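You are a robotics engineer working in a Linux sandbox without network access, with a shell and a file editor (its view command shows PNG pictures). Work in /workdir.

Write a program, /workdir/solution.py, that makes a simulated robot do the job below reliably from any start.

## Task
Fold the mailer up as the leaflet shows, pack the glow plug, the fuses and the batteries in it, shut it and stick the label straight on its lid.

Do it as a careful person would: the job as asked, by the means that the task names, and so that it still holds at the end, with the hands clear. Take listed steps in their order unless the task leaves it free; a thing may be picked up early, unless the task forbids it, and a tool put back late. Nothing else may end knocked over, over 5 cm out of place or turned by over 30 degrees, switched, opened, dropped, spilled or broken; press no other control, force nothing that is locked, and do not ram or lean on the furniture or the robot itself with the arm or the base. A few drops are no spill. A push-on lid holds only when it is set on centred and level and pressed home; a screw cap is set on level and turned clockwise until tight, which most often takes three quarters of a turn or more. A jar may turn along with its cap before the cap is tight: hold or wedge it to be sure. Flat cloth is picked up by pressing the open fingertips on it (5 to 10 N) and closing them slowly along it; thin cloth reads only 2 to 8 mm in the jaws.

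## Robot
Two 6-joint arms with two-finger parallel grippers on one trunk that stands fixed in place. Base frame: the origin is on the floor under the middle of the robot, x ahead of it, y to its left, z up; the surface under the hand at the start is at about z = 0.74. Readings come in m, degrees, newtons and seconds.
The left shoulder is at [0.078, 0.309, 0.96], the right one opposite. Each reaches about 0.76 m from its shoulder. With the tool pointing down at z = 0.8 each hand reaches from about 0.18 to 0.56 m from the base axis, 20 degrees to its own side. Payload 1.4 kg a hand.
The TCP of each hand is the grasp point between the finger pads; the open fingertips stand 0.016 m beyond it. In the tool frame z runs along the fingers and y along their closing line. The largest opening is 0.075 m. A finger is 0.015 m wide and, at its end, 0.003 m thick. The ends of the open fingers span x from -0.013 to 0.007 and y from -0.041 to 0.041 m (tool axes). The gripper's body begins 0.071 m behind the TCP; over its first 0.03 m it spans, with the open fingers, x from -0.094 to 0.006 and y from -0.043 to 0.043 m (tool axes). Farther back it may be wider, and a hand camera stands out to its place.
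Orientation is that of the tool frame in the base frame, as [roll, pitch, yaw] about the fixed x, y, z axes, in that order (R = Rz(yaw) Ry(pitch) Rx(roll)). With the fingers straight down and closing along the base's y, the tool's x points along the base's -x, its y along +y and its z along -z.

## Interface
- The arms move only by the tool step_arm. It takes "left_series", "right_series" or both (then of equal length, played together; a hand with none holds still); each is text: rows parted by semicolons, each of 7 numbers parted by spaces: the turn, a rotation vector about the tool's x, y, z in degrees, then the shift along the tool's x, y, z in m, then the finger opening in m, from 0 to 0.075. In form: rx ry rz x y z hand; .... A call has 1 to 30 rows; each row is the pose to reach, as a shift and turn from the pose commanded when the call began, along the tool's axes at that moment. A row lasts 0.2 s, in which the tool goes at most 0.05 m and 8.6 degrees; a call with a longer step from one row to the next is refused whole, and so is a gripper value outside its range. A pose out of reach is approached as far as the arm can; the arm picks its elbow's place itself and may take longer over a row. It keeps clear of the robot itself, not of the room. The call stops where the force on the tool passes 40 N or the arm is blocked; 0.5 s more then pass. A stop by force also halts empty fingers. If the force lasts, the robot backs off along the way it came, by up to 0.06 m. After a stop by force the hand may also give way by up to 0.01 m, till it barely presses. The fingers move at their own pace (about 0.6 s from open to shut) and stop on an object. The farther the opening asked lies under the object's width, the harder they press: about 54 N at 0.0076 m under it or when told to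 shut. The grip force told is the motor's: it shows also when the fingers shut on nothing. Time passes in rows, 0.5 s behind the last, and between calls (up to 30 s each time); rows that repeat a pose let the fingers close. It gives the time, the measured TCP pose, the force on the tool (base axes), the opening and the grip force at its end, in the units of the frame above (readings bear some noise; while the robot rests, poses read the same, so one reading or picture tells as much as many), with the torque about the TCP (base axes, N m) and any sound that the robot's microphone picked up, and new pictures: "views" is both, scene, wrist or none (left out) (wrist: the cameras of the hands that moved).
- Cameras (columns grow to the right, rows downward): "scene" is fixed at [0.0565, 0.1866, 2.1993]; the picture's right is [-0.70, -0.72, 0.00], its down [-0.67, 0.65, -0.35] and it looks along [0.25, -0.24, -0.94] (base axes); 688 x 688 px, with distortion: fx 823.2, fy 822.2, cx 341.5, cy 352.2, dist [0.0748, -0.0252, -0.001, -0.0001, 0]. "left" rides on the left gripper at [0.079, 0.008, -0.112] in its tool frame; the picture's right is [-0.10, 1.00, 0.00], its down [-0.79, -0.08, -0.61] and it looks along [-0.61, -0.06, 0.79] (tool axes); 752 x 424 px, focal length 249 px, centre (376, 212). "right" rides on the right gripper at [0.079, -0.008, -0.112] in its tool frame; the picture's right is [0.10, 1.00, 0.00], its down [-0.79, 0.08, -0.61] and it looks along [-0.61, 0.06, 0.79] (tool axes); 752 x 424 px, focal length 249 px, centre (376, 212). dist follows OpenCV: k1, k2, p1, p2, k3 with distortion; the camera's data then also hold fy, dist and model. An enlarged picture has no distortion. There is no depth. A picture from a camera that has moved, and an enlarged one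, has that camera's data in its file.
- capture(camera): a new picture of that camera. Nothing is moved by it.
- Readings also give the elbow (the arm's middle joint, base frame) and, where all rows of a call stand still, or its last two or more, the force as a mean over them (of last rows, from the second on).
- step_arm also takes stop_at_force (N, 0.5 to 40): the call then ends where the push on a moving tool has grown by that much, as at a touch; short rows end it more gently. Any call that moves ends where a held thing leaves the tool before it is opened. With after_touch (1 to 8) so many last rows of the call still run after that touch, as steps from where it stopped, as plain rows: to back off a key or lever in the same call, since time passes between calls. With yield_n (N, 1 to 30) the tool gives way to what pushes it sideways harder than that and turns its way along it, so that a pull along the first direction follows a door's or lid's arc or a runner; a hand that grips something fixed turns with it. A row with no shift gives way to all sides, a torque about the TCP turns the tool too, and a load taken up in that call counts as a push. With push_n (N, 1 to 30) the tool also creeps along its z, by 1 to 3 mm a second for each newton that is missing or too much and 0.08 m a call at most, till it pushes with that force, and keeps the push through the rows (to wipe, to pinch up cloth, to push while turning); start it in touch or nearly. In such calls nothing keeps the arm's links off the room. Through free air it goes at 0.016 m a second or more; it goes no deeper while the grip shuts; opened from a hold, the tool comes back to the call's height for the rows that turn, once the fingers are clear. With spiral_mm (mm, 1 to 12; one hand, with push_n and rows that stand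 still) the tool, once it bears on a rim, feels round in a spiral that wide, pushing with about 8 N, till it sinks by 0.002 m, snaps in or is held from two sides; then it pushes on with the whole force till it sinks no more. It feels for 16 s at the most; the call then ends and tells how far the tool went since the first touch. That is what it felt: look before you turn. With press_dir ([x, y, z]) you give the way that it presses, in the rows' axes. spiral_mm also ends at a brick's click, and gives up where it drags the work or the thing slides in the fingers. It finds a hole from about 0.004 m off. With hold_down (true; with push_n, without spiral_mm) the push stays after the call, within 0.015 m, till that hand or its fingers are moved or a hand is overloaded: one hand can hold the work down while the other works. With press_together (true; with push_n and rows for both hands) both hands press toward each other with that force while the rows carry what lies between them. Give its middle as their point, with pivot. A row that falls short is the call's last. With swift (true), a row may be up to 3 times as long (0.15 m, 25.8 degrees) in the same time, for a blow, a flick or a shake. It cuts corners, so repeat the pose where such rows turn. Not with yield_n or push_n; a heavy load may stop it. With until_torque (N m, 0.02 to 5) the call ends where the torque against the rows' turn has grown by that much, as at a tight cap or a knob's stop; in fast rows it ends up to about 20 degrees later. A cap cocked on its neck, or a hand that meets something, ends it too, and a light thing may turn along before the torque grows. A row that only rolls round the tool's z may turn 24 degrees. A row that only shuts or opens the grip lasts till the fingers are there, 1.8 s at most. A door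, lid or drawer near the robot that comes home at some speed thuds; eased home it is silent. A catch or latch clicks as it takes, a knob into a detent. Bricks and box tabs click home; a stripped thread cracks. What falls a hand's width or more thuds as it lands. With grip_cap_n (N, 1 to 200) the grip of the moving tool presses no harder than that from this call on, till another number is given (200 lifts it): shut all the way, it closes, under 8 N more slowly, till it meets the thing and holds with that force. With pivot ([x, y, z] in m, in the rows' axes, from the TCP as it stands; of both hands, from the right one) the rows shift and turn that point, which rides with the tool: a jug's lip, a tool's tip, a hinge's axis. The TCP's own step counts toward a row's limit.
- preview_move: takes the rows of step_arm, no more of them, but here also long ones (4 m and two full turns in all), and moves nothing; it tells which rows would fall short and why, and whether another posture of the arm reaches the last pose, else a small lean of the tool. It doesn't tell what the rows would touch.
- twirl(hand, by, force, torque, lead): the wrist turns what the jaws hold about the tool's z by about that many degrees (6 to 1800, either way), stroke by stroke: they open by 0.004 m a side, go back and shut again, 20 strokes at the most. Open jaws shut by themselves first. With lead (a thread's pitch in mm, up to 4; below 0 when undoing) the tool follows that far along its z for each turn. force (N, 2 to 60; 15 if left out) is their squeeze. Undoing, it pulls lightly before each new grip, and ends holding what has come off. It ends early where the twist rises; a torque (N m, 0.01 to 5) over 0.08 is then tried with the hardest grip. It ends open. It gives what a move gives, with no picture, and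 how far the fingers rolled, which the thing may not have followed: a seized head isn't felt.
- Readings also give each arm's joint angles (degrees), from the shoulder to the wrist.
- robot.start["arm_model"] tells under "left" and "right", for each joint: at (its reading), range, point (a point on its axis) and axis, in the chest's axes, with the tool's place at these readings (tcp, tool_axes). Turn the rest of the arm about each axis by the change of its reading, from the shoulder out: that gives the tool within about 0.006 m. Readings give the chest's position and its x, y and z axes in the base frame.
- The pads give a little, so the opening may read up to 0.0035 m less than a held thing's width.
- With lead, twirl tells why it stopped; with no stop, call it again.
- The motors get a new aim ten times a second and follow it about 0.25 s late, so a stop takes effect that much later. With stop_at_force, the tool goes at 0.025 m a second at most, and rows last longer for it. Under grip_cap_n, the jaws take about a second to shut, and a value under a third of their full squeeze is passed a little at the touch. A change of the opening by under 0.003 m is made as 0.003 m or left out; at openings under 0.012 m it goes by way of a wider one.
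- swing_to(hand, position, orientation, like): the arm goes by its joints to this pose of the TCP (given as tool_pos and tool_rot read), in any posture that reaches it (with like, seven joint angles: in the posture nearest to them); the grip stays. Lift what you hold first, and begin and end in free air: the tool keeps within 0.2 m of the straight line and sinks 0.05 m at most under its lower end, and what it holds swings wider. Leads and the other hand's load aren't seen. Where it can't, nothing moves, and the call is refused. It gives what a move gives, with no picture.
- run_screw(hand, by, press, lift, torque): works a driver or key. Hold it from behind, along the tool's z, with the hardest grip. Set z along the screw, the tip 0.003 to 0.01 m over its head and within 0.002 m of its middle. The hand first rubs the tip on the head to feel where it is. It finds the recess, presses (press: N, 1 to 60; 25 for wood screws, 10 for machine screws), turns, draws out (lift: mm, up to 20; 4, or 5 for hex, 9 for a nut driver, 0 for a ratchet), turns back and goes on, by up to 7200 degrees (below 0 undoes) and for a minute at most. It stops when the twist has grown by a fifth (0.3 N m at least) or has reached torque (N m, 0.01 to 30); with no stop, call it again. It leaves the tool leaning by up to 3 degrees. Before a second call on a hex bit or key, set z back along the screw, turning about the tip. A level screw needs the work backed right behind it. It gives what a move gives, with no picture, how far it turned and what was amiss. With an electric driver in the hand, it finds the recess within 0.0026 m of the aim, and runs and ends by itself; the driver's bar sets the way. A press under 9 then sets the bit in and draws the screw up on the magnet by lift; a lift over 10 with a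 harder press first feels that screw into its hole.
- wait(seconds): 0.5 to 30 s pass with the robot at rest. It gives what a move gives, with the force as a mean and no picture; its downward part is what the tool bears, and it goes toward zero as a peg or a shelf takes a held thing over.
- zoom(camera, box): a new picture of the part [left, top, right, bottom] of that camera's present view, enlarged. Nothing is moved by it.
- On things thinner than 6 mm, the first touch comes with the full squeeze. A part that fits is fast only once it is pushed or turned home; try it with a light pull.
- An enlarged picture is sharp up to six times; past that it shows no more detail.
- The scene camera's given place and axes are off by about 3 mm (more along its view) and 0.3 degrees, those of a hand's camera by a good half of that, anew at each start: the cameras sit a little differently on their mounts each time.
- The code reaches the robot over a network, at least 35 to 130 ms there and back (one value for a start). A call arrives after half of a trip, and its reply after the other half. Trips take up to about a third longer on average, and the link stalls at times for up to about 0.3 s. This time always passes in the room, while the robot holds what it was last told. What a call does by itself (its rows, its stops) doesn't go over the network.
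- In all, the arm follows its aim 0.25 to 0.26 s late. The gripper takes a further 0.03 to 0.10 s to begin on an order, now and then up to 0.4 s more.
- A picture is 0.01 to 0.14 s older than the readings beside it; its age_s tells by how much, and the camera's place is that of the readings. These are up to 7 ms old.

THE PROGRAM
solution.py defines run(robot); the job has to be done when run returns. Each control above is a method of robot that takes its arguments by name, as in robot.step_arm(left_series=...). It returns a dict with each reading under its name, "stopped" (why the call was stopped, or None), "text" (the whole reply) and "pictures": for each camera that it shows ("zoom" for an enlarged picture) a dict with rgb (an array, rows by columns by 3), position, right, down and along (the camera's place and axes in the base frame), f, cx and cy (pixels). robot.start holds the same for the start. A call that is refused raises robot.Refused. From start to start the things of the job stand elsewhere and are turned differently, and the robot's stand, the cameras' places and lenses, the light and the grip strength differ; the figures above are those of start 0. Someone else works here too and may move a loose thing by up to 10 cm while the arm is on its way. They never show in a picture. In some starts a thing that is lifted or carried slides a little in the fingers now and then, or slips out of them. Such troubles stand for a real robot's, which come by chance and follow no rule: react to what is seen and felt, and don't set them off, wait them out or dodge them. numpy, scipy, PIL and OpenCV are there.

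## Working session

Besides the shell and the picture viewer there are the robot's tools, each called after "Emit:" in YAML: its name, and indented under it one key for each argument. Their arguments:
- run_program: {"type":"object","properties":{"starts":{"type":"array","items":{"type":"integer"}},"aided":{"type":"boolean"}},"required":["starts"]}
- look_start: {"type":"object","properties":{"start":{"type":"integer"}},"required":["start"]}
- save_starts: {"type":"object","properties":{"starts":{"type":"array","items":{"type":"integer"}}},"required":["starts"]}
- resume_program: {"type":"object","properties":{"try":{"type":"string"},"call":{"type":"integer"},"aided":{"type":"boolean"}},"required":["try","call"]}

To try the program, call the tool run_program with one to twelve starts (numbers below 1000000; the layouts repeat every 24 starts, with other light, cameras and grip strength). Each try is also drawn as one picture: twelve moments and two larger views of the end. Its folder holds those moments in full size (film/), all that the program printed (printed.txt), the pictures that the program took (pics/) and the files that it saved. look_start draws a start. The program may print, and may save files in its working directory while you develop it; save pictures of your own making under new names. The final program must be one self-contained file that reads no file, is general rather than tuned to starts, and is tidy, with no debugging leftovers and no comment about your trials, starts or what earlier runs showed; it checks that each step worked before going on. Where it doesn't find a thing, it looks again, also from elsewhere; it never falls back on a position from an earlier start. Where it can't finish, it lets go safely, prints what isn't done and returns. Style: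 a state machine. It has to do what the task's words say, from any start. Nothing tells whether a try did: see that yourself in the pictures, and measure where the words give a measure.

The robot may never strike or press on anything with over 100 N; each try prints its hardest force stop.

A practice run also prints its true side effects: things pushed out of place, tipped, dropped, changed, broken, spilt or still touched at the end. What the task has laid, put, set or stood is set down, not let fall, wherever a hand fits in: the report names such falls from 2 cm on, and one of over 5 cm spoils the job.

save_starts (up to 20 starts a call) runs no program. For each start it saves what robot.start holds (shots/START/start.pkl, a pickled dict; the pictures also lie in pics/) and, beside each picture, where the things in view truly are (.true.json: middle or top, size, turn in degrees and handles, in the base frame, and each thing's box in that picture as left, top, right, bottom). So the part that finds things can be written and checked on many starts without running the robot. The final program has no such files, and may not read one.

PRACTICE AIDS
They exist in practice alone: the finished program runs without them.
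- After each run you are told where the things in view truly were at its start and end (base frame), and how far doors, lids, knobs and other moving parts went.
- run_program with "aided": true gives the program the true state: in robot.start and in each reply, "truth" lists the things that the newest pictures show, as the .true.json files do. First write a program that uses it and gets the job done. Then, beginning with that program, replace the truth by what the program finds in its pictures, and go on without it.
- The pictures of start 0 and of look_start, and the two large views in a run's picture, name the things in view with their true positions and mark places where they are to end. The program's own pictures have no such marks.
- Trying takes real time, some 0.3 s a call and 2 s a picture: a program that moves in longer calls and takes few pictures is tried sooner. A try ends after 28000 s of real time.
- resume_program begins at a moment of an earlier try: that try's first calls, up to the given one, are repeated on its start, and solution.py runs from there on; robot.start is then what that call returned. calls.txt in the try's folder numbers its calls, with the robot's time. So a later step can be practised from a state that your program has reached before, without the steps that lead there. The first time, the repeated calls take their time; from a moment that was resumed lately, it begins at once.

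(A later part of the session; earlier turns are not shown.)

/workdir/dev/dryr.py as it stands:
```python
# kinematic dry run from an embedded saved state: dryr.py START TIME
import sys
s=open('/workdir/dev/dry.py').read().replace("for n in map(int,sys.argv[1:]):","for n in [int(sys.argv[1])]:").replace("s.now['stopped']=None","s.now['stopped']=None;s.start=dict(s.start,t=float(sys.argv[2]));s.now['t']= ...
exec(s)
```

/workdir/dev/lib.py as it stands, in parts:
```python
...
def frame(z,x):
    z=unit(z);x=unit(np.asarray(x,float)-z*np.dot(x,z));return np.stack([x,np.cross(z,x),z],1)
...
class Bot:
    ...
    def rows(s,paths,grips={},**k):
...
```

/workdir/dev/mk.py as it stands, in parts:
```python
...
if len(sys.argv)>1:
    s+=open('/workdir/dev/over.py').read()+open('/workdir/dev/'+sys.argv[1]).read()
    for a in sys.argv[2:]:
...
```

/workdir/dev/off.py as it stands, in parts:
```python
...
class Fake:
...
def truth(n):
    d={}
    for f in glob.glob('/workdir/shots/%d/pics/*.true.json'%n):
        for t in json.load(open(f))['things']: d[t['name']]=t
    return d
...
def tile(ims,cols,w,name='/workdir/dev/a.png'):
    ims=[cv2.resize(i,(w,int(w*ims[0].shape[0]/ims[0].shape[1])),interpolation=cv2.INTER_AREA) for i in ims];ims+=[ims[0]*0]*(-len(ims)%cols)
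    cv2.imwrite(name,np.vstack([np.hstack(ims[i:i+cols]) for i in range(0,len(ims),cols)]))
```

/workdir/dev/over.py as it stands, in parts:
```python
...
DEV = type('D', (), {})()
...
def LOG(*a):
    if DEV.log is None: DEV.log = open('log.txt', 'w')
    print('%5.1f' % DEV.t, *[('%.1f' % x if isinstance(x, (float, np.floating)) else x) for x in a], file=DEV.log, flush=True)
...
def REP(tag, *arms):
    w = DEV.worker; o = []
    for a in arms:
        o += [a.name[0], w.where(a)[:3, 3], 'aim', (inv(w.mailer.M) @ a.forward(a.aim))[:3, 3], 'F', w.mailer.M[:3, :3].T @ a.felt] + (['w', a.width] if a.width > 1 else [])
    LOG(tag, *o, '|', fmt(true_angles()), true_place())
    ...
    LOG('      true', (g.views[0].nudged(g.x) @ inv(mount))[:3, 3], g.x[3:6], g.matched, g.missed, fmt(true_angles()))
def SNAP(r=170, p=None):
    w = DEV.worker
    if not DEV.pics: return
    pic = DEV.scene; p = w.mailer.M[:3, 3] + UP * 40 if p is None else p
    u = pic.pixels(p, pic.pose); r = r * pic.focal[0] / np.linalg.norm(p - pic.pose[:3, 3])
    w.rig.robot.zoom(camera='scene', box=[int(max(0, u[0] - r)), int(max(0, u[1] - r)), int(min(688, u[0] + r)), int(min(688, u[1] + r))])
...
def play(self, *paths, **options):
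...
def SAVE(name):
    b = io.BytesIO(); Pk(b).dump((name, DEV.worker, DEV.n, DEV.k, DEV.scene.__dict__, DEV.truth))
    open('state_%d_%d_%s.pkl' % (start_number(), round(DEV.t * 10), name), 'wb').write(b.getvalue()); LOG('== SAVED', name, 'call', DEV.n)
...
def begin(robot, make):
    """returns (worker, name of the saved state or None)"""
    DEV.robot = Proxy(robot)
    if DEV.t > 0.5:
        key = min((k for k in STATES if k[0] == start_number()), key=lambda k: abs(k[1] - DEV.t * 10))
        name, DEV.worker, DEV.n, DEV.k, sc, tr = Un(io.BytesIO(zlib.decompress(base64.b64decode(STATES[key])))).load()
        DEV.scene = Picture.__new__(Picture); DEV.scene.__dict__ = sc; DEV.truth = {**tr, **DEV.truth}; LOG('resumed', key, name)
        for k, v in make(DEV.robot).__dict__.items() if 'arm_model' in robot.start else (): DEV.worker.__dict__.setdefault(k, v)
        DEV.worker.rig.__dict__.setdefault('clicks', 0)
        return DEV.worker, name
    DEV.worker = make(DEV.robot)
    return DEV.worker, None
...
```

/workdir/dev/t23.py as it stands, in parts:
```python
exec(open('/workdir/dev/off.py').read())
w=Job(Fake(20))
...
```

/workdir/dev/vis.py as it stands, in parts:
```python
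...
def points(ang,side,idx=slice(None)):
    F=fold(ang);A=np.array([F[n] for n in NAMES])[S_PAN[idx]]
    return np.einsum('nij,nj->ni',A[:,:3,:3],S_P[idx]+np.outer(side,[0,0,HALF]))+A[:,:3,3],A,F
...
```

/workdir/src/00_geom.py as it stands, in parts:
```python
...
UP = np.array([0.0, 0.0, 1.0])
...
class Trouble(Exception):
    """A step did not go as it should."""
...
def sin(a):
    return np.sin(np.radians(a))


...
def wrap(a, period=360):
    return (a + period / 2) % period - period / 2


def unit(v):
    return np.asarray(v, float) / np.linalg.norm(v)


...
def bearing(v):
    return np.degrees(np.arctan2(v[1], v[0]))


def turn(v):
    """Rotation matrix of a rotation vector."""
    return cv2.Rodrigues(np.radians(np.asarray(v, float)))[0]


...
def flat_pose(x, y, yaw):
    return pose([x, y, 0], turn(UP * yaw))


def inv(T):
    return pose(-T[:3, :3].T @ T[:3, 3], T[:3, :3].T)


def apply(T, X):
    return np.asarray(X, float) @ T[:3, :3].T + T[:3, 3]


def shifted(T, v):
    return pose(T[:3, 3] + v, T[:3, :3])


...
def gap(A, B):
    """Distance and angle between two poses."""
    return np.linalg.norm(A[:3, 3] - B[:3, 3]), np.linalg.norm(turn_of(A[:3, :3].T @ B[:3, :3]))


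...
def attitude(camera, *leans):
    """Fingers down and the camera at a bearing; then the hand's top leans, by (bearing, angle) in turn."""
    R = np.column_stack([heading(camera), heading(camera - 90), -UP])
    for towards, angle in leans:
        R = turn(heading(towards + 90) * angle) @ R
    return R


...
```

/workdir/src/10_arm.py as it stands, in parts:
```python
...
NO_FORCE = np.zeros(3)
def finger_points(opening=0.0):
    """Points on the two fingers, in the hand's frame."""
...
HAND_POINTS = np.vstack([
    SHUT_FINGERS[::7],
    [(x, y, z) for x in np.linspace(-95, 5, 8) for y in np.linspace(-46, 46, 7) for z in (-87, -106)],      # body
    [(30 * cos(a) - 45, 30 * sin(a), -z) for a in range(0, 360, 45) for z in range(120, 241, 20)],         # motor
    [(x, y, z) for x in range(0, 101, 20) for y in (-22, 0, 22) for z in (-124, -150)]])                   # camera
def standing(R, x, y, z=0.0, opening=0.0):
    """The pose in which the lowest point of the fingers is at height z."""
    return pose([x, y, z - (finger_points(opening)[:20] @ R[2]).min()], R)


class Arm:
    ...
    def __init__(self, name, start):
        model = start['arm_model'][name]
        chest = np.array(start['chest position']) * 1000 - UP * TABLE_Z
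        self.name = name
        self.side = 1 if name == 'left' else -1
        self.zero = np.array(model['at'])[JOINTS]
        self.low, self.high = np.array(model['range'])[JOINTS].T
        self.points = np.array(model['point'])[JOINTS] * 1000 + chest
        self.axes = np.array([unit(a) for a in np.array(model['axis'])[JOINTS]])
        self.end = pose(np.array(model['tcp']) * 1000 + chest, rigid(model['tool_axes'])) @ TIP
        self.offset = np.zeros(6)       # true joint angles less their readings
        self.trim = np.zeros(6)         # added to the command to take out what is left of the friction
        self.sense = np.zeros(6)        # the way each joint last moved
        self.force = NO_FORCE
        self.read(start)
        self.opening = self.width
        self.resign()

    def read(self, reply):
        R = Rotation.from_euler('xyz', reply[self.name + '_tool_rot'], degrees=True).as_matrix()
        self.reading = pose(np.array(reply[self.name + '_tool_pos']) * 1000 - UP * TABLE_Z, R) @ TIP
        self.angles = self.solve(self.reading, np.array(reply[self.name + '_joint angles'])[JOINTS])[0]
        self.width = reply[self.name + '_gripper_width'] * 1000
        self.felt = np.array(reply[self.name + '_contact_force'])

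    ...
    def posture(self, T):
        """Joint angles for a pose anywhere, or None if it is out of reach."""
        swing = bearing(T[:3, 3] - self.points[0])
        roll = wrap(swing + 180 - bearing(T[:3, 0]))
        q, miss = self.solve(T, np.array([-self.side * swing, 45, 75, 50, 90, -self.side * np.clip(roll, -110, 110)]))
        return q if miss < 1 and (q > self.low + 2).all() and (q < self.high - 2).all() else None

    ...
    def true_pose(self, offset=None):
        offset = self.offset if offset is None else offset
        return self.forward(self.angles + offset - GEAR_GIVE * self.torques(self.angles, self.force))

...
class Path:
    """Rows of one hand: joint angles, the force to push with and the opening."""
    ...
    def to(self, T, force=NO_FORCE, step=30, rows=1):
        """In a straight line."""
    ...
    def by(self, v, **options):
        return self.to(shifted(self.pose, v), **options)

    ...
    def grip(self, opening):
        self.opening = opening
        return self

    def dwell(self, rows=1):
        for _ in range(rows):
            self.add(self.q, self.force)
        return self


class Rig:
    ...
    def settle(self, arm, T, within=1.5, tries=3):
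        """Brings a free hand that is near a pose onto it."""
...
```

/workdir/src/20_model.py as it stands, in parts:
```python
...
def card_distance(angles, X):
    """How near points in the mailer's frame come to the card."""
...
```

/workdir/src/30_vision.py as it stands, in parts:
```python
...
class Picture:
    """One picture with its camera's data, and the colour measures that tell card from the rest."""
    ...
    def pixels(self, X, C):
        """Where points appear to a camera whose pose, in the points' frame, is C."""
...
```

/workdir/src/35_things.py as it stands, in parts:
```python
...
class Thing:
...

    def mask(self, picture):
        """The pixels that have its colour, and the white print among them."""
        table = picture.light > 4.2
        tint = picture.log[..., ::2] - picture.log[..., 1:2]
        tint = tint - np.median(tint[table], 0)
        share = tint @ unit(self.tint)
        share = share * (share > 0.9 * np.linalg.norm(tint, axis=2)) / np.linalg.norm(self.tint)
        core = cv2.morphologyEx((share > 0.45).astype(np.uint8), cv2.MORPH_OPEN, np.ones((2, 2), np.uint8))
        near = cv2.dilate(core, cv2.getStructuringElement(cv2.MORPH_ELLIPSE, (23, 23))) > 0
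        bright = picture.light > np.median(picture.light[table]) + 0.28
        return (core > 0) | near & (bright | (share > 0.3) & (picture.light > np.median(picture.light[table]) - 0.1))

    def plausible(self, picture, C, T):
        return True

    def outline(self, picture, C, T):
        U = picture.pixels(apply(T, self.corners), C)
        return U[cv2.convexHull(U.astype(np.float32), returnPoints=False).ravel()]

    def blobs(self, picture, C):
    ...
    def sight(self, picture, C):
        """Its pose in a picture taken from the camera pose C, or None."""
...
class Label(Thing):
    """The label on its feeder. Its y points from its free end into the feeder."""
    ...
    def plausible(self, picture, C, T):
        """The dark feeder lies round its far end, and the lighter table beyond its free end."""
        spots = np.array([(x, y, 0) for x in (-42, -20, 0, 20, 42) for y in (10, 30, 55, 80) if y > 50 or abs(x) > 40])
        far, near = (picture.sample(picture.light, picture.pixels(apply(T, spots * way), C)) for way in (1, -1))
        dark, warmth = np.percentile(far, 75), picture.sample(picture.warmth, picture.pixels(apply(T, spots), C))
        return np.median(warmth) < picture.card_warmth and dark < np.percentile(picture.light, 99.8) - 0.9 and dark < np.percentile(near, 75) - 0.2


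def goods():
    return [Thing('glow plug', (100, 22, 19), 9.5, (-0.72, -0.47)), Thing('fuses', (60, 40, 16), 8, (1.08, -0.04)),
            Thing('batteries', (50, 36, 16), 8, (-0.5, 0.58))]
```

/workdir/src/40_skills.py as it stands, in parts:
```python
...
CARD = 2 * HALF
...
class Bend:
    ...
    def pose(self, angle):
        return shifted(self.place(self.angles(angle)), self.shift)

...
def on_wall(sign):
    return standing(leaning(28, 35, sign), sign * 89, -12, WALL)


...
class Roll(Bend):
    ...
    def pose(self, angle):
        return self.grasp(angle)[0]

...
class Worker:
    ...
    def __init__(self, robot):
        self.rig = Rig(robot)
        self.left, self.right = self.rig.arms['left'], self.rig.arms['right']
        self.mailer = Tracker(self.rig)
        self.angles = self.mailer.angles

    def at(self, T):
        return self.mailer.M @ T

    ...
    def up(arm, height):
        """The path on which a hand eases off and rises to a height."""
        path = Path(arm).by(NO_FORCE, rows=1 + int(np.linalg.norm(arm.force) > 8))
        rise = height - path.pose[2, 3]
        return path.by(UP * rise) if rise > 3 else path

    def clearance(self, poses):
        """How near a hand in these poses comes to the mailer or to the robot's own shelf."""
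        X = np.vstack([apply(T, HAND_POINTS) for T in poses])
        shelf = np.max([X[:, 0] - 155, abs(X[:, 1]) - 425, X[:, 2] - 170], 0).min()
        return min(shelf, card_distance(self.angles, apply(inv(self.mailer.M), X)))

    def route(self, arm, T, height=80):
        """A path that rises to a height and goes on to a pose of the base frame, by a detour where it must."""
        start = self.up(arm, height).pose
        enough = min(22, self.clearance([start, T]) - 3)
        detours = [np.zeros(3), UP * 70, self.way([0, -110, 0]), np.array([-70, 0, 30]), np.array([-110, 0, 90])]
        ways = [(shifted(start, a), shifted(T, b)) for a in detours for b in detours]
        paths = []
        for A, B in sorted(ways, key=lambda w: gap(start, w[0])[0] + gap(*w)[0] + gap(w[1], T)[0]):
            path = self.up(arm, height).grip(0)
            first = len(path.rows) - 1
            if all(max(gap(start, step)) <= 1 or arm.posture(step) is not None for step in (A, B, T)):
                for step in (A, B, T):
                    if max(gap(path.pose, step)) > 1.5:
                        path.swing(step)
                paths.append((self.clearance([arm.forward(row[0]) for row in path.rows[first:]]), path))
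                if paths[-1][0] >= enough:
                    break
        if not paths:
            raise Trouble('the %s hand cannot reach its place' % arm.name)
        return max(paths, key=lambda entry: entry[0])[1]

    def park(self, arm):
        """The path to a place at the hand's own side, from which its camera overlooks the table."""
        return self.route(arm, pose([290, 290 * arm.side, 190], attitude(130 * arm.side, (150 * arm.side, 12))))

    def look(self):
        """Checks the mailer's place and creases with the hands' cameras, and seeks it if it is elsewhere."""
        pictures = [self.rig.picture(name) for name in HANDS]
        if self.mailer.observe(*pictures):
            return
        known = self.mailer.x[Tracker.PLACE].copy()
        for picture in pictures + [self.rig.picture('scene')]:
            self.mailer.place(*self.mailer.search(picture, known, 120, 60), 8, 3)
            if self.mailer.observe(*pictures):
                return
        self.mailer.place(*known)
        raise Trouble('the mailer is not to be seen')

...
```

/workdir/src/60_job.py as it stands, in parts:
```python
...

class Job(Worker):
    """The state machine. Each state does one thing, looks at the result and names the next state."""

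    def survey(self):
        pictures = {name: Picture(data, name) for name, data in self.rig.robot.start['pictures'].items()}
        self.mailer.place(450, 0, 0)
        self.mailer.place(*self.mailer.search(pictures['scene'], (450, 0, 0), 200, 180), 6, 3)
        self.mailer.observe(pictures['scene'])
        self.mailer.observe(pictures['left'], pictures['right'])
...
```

View /workdir/dev/a.png

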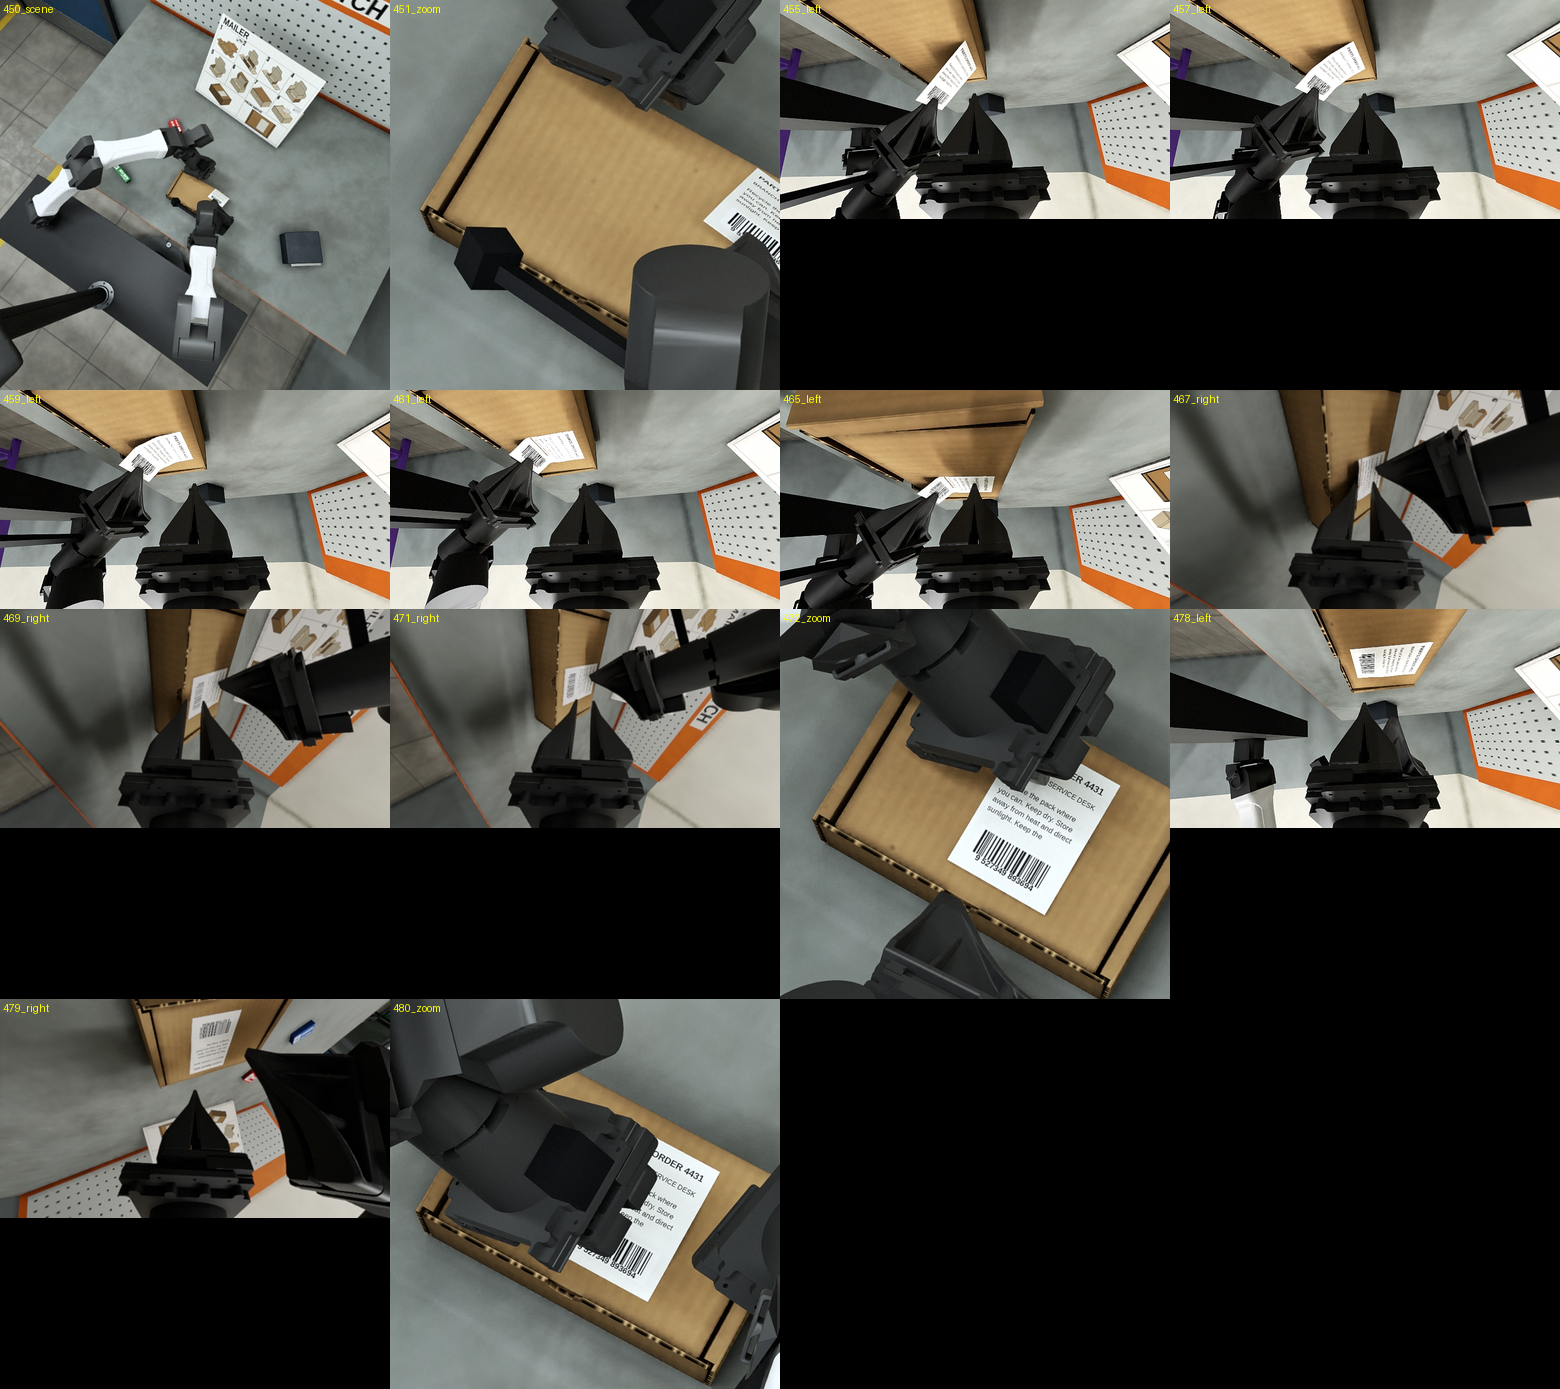

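```bash
cd /workdir
cat > dev/t24.py <<'E'
exec(open('/workdir/dev/off.py').read())
ims=[]
for n in range(24):
    P=Picture(Fake(n).start['pictures']['scene'],'scene');s=4.
    g=np.stack(np.meshgrid(np.arange(800,-760,-s),np.arange(1000,140,-s)),-1)[...,::-1];X=np.dstack([g,g[...,0]*0]);U=P.pixels(X,P.pose).astype(np.float32)
    I=cv2.remap(P.rgb[...,::-1],U[...,0],U[...,1],cv2.INTER_LINEAR)
    for y in range(-600,801,200):
        for x in range(200,1001,200): cv2.circle(I,(int((800-y)/s),int((1000-x)/s)),2,(0,255,255) if y else (0,0,255),-1)
    cv2.putText(I,str(n),(3,16),0,.6,(0,255,0),2);ims.append(I)
tile(ims,4,390)
E
python3 dev/t24.py
```

```text
(no output)
```

View /workdir/dev/a.png

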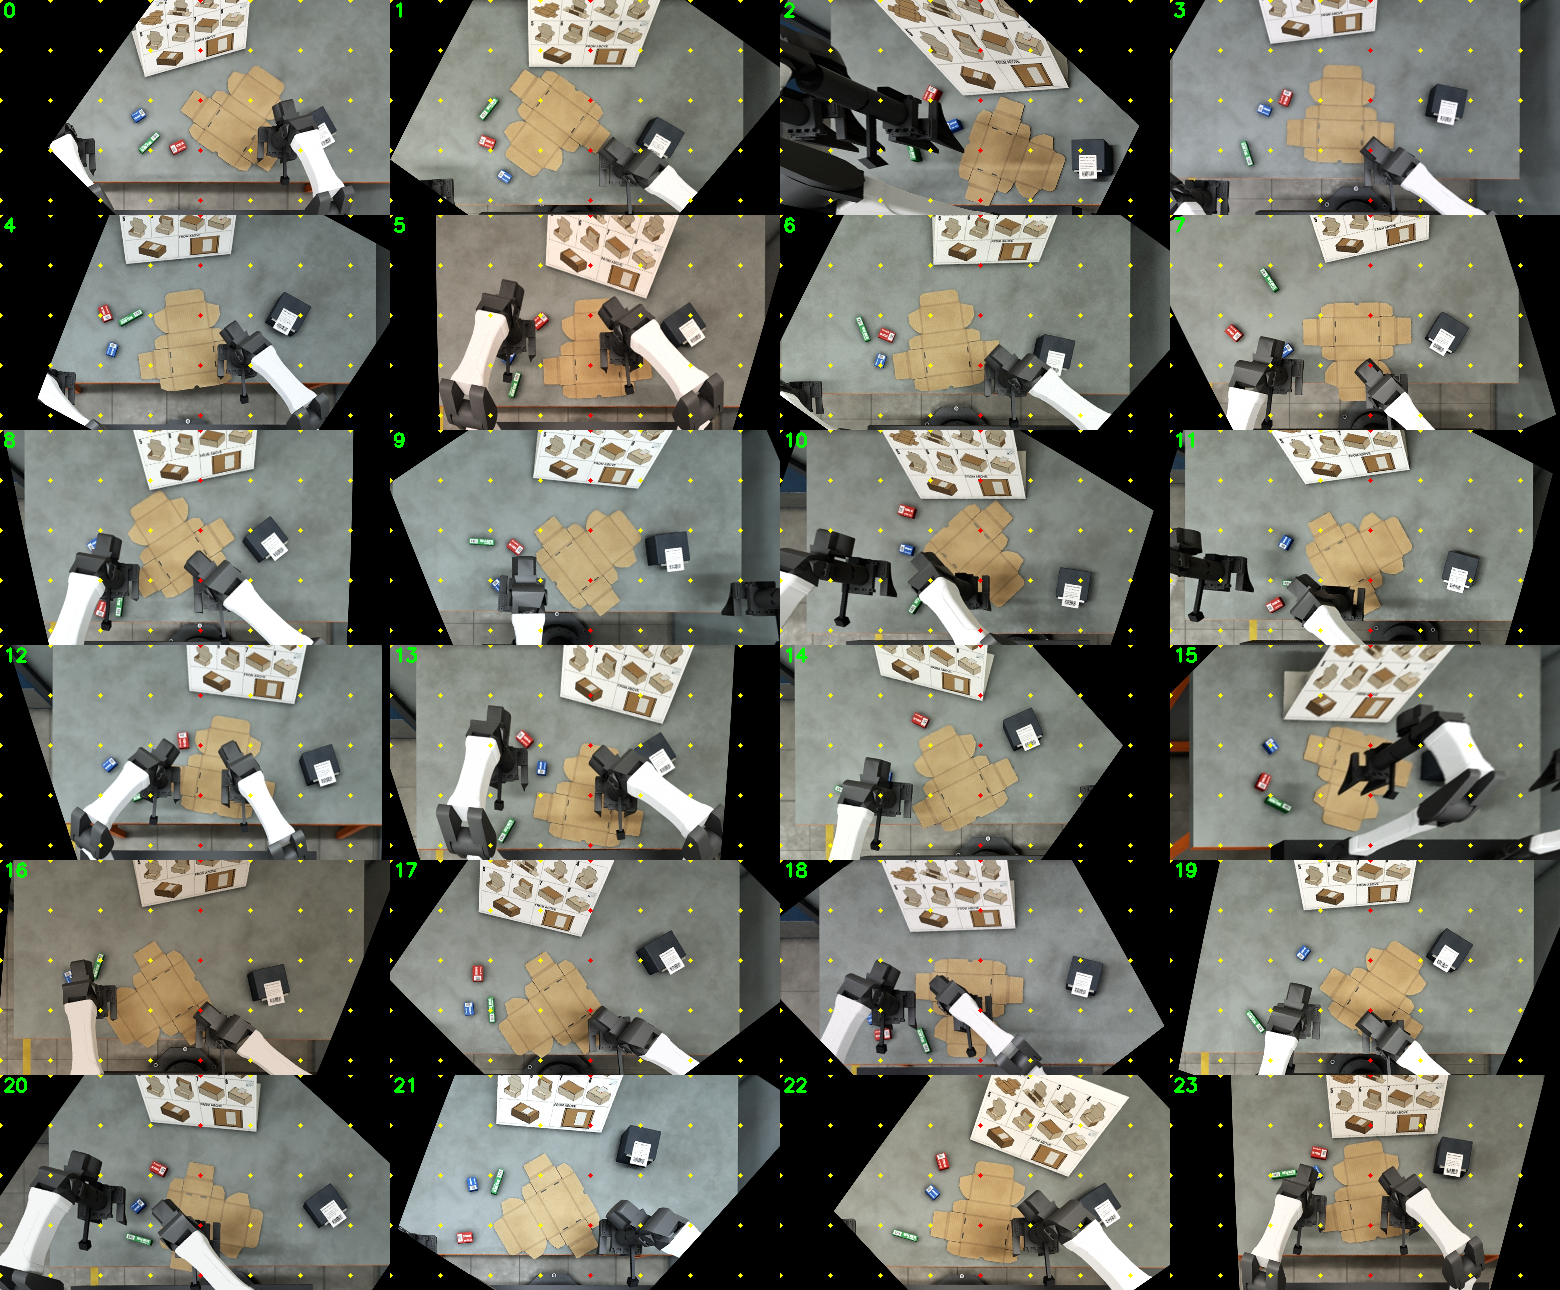

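```bash
cd /workdir
python3 - <<'E'
s=open('src/35_things.py').read()
a=s.index("def goods")
s=s[:a]+'''class Carton(Thing):
    """One of the goods. berth is its place in the mailer, with the bearing of the camera and the roll of the hand there."""

    def __init__(self, name, size, tint, berth, leans):
        super().__init__(name, size, size[2] / 2, tint)
        self.berth, self.leans, self.packed = berth, leans, False


def goods():
    return [Carton('glow plug', (100, 22, 19), (-0.72, -0.47), (0, -26, 180, 7), (12, 25, 0, 35)),
            Carton('fuses', (60, 40, 16), (1.08, -0.04), (-30, 20, -90, 0), (35, 30, 40)),
            Carton('batteries', (50, 36, 16), (-0.5, 0.58), (30, 19, -90, 0), (35, 30, 40))]
'''
s=s.replace('''    def plausible(self, picture, C, T):
        return True
''','''    def plausible(self, picture, C, T):
        return True

    def distance(self, X):
        """How far points lie from it."""
        return np.linalg.norm(np.maximum(abs(apply(inv(self.T), X)) - self.size / 2, 0), axis=-1)
''')
s=s.replace('''    def mask(self, picture):
        return picture.light > np.percentile''','''    def distance(self, X):
        """How far points lie from the feeder, with the label on it."""
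        return np.linalg.norm(np.maximum(abs(apply(inv(self.T), X) - [0, 30, -37]) - [61, 72, 38], 0), axis=-1)

    def mask(self, picture):
        return picture.light > np.percentile''')
open('src/35_things.py','w').write(s)

s=open('src/10_arm.py').read()
s=s.replace("        self.force = NO_FORCE\n        self.read(start)","        self.force = NO_FORCE\n        self.shape = HAND_POINTS        # with those of what it carries\n        self.read(start)")
open('src/10_arm.py','w').write(s)

s=open('src/40_skills.py').read()
a=s.index("    def clearance(");b=s.index("    def route(")
s=s[:a]+'''    def clearance(self, poses, shape=HAND_POINTS, but=None):
        """How near a hand in these poses comes to the mailer, the robot's own shelf or the things on the table."""
        X = np.vstack([apply(T, shape) for T in poses])
        shelf = np.max([X[:, 0] - 155, abs(X[:, 1]) - 425, X[:, 2] - 170], 0).min()
        things = [thing.distance(X).min() for thing in self.things if thing.T is not None and thing is not but]
        return min(shelf, card_distance(self.angles, apply(inv(self.mailer.M), X)), *things)

'''+s[b:]
s=s.replace("self.clearance([start, T]) - 3","self.clearance([start, T], arm.shape) - 3").replace("for row in path.rows[first:]]), path))","for row in path.rows[first:]], arm.shape), path))")
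s=s.replace("        self.angles = self.mailer.angles\n","        self.angles = self.mailer.angles\n        self.cartons, self.label = goods(), Label()\n        self.things = self.cartons + [self.label]\n")
open('src/40_skills.py','w').write(s)
open('src/45_goods.py','w').write('''

class Packer(Worker):
    """Handles the cartons and the label. Their poses are given in the base frame."""

    def spot(self, thing, picture):
        """Notes where a picture just taken shows a thing, and tells whether it does."""
        T = thing.sight(picture, self.mailer.camera(picture))
        LOG('  spot', thing.name, picture.camera, None if T is None else (T[:3, 3], round(bearing(T[:3, 0]))), thing.share)
        if T is None or not (200 < T[0, 3] < 850 and abs(T[1, 3]) < 680):
            return False
        thing.T = T
        return True

    def find(self, *things):
        """Seeks things from one viewpoint after another."""
        missing = list(things)
        arm = self.right if self.label in things else self.left
        for x, y, camera in [(None, 0, 0), (330, 330, 180), (440, 200, 150), (430, 430, 200), (330, 120, 160), (300, 440, 130)]:
            if x is not None:
                arm = self.right if self.label in missing else self.left
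                R = attitude(camera * arm.side, (180, 30))
                self.rig.play(self.route(arm, pose([x, y * arm.side, 230], R), 120))
            for picture in map(self.rig.picture, ('scene', arm.name)):
                missing = [thing for thing in missing if not self.spot(thing, picture)]
                if not missing:
                    return
        raise Trouble('the %s cannot be found' % missing[0].name)

    def close_in(self, arm, thing, T, opening):
        """Takes a hand to a pose near a thing, and looks at the thing from there."""
        before = thing.T
        self.rig.play(self.route(arm, T, 100).grip(opening).dwell(3))
        if not self.spot(thing, self.rig.picture(arm.name)):
            self.rig.play(self.up(arm, 100))
            self.find(thing)
            raise Trouble('the %s was not where it had been' % thing.name)
        if thing is not self.label and thing.T[:3, 0] @ before[:3, 0] < 0:
            thing.T = thing.T @ flat_pose(0, 0, 180)
        if gap(before, thing.T)[0] > 35 or gap(before, thing.T)[1] > 15:
            raise Trouble('the %s has been moved' % thing.name)

    def carton_grasp(self, carton):
        """The best grasp on a carton, in its frame, and the hand's lean; or None if there is none."""
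        arm, found = self.left, []
        fingers = np.vstack([finger_points(carton.size[1] + 20)[::3], HAND_POINTS])
        for lean in carton.leans:
            for camera in (0, 180):
                G = standing(attitude(camera, (camera, lean)), 0, 0, 4 - carton.height)
                poses = [shifted(carton.T @ G, UP * z) for z in (0, 40, 80)]
                if all(arm.posture(T) is not None for T in poses):
                    found.append((min(self.clearance(poses, fingers, carton), 14), -len(found), G, lean))
        return max(found)[2:] if found and max(found)[0] > 5 else None

    def put_in(self, carton, G, lean):
        """Picks a carton up and sets it down at its place in the mailer."""
        arm, width = self.left, carton.size[1]
        self.close_in(arm, carton, shifted(carton.T @ G, UP * 70), width + 24)
        T = carton.T @ G
        self.rig.play(Path(arm).to(shifted(T, UP * 22), rows=3))
        self.rig.settle(arm, shifted(T, UP * 22))
        self.rig.play(Path(arm).to(T, rows=3))
        self.rig.settle(arm, T)
        self.rig.play(Path(arm).grip(0).dwell(6), grip_cap_n=12)
        LOG('gripped', carton.name, arm.width, apply(inv(carton.T), arm.true_pose()[:3, 3]))
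        if abs(arm.width - width + 1) > 5:
            raise Trouble('the %s was missed' % carton.name)
        x, y, camera, roll = carton.berth
        T = standing(attitude(camera, (camera, lean), (90, roll)), x, y, CARD + 3 + width / 2 * sin(roll))
        arm.shape, carton.T = np.vstack([HAND_POINTS, apply(inv(G), carton.corners)]), None
        for _ in range(3):
            before = self.mailer.M
            self.rig.play(self.route(arm, self.at(shifted(T, UP * 80)), 85), loaded=True)
            self.look()
            if max(gap(before, self.mailer.M)) < 15:
                break
        self.rig.play(Path(arm).to(self.at(shifted(T, UP * 62)), rows=2), loaded=True)
        self.rig.settle(arm, self.at(shifted(T, UP * 62)))
        self.rig.play(Path(arm).to(self.at(shifted(T, UP * 24)), step=15), loaded=True)
        self.rig.settle(arm, self.at(shifted(T, UP * 24)))
        self.rig.play(Path(arm).to(self.at(T), step=8).by(NO_FORCE, force=-UP * 1.5).dwell(), loaded=True)
        REP('set', arm)
        self.rig.play(Path(arm).to(arm.true_pose()).grip(width + 6).dwell(2))
        arm.shape = HAND_POINTS
        self.rig.play(Path(arm).by(-arm.true_pose()[:3, 2] * [0.5, 0.5, 1] * 85), grip_cap_n=200)

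    def drag(self, carton, goal):
        """Slides a carton over the table with a fingertip."""
        arm, found = self.left, []
        shift = np.r_[goal - carton.T[:2, 3], 0]
        home = bearing(arm.points[0] - carton.T[:3, 3])
        for lean in (15, 30, 42, 52):
            for camera in (0, 70, -70):
                R = attitude(home + camera, (home, lean))
                T = standing(R, *carton.T[:2, 3], carton.size[2])
                poses = [shifted(T, v) for v in (UP * 60, 0, shift / 2, shift, shift + UP * 60)]
                if all(arm.posture(step) is not None for step in poses):
                    found.append((min(self.clearance(poses, but=carton), 14), -len(found), R, poses[0]))
        if not found:
            raise Trouble('the %s is out of reach' % carton.name)
        R, above = max(found)[2:]
        self.close_in(arm, carton, above, 0)
        T = standing(R, *carton.T[:2, 3], carton.size[2])
        self.rig.play(Path(arm).to(shifted(T, UP * 12), rows=3))
        self.rig.settle(arm, shifted(T, UP * 12))
        pull = unit(shift) * 2.5 - UP * 5
        self.rig.play(Path(arm).to(T, -UP * 5, rows=3).dwell().by(unit(shift), force=pull).by(shift, force=pull, step=20))
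        carton.T = shifted(carton.T, shift)
        self.rig.play(self.up(arm, 80))
        if not self.spot(carton, self.rig.picture(arm.name)):
            self.find(carton)
''')
s=open('src/60_job.py').read().replace("class Job(Worker)","class Job(Packer)");open('src/60_job.py','w').write(s)
s=open('dev/over.py').read()
s=s.replace("        DEV.worker.rig.__dict__.setdefault('clicks', 0)\n","""        DEV.worker.rig.__dict__.setdefault('clicks', 0); w = DEV.worker
        if not hasattr(w, 'things'): w.cartons, w.label = goods(), Label(); w.things = w.cartons + [w.label]
        for a in w.rig.arms.values(): a.__dict__.setdefault('shape', HAND_POINTS)
""").replace("def SNAP(",'''def TC(*names):
    m = DEV.live.get('mailer') or DEV.truth['mailer']; M = flat_pose(m['centre'][0] * 1000, m['centre'][1] * 1000, m['yaw'])
    for n in names:
        t = DEV.live.get(n); c = None if t is None else np.array(t['centre']) * 1000 - UP * 740
        LOG('  truly', n, *([] if t is None else [c, 'in mailer', apply(inv(M), c), wrap(t['yaw'] - m['yaw']), 'tilt', t['tilt']]))
def SNAP(''')
open('dev/over.py','w').write(s)
E
cat > dev/x8.py <<'E'
def experiment(robot):
    w,name=begin(robot,Job)
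    if getattr(DEV,'dry',0):
        for c in w.cartons: t=DEV.truth[c.name];c.T=pose(np.array(t['centre'])*1000-UP*740,turn(UP*t['yaw']))
        Packer.spot=lambda *a:True
        G=globals();G['abs']=lambda v:np.abs(v)*(0 if np.ndim(v)==0 else 1)
    w.rig.play(w.park(w.left),w.route(w.right,w.at(shifted(on_wall(1),[60,-10,90]))));w.find(*w.cartons)
    for c in w.cartons:
        g=w.carton_grasp(c);LOG(c.name,None if g is None else g[1])
        if g is None or c.name=='fuses': w.drag(c,np.array([450,330.]));TC(c.name);g=w.carton_grasp(c)
        w.put_in(c,*g);w.look();w.spot(c,w.rig.picture('left'));TC(c.name);c.T=None;SAVE('packed'+c.name[0])
    w.rig.play(w.park(w.left),w.park(w.right));SNAP(110);TC(*[c.name for c in w.cartons])
E
python3 dev/mk.py x8.py 38:seatedL; python3 dev/dryr.py 44 390 | cut -c1-150
```

```text
038_start44 state_44_3802_seatedL.pkl ['380.2 == SAVED seatedL call 249']
390.0 resumed (44, 3802) seatedL
392.8 glow plug 12
400.2 gripped glow plug 46.0 [ 0.   0.  -4.3]
407.6 set
407.6    !card 4 row 1 l:front 3
410.2   truly glow plug
410.2 fuses None
422.4   truly fuses
430.4 gripped fuses 64.0 [ 0.  -0.  -0.6]
430.4    !card 4 row 15 l:flap 16
438.4 set
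440.8   truly fuses
440.8 batteries 35
449.2 gripped batteries 60.0 [-0.  -0.  -0.6]
458.0 set
460.4   truly batteries
463.8   truly glow plug
463.8   truly fuses
463.8   truly batteries
```

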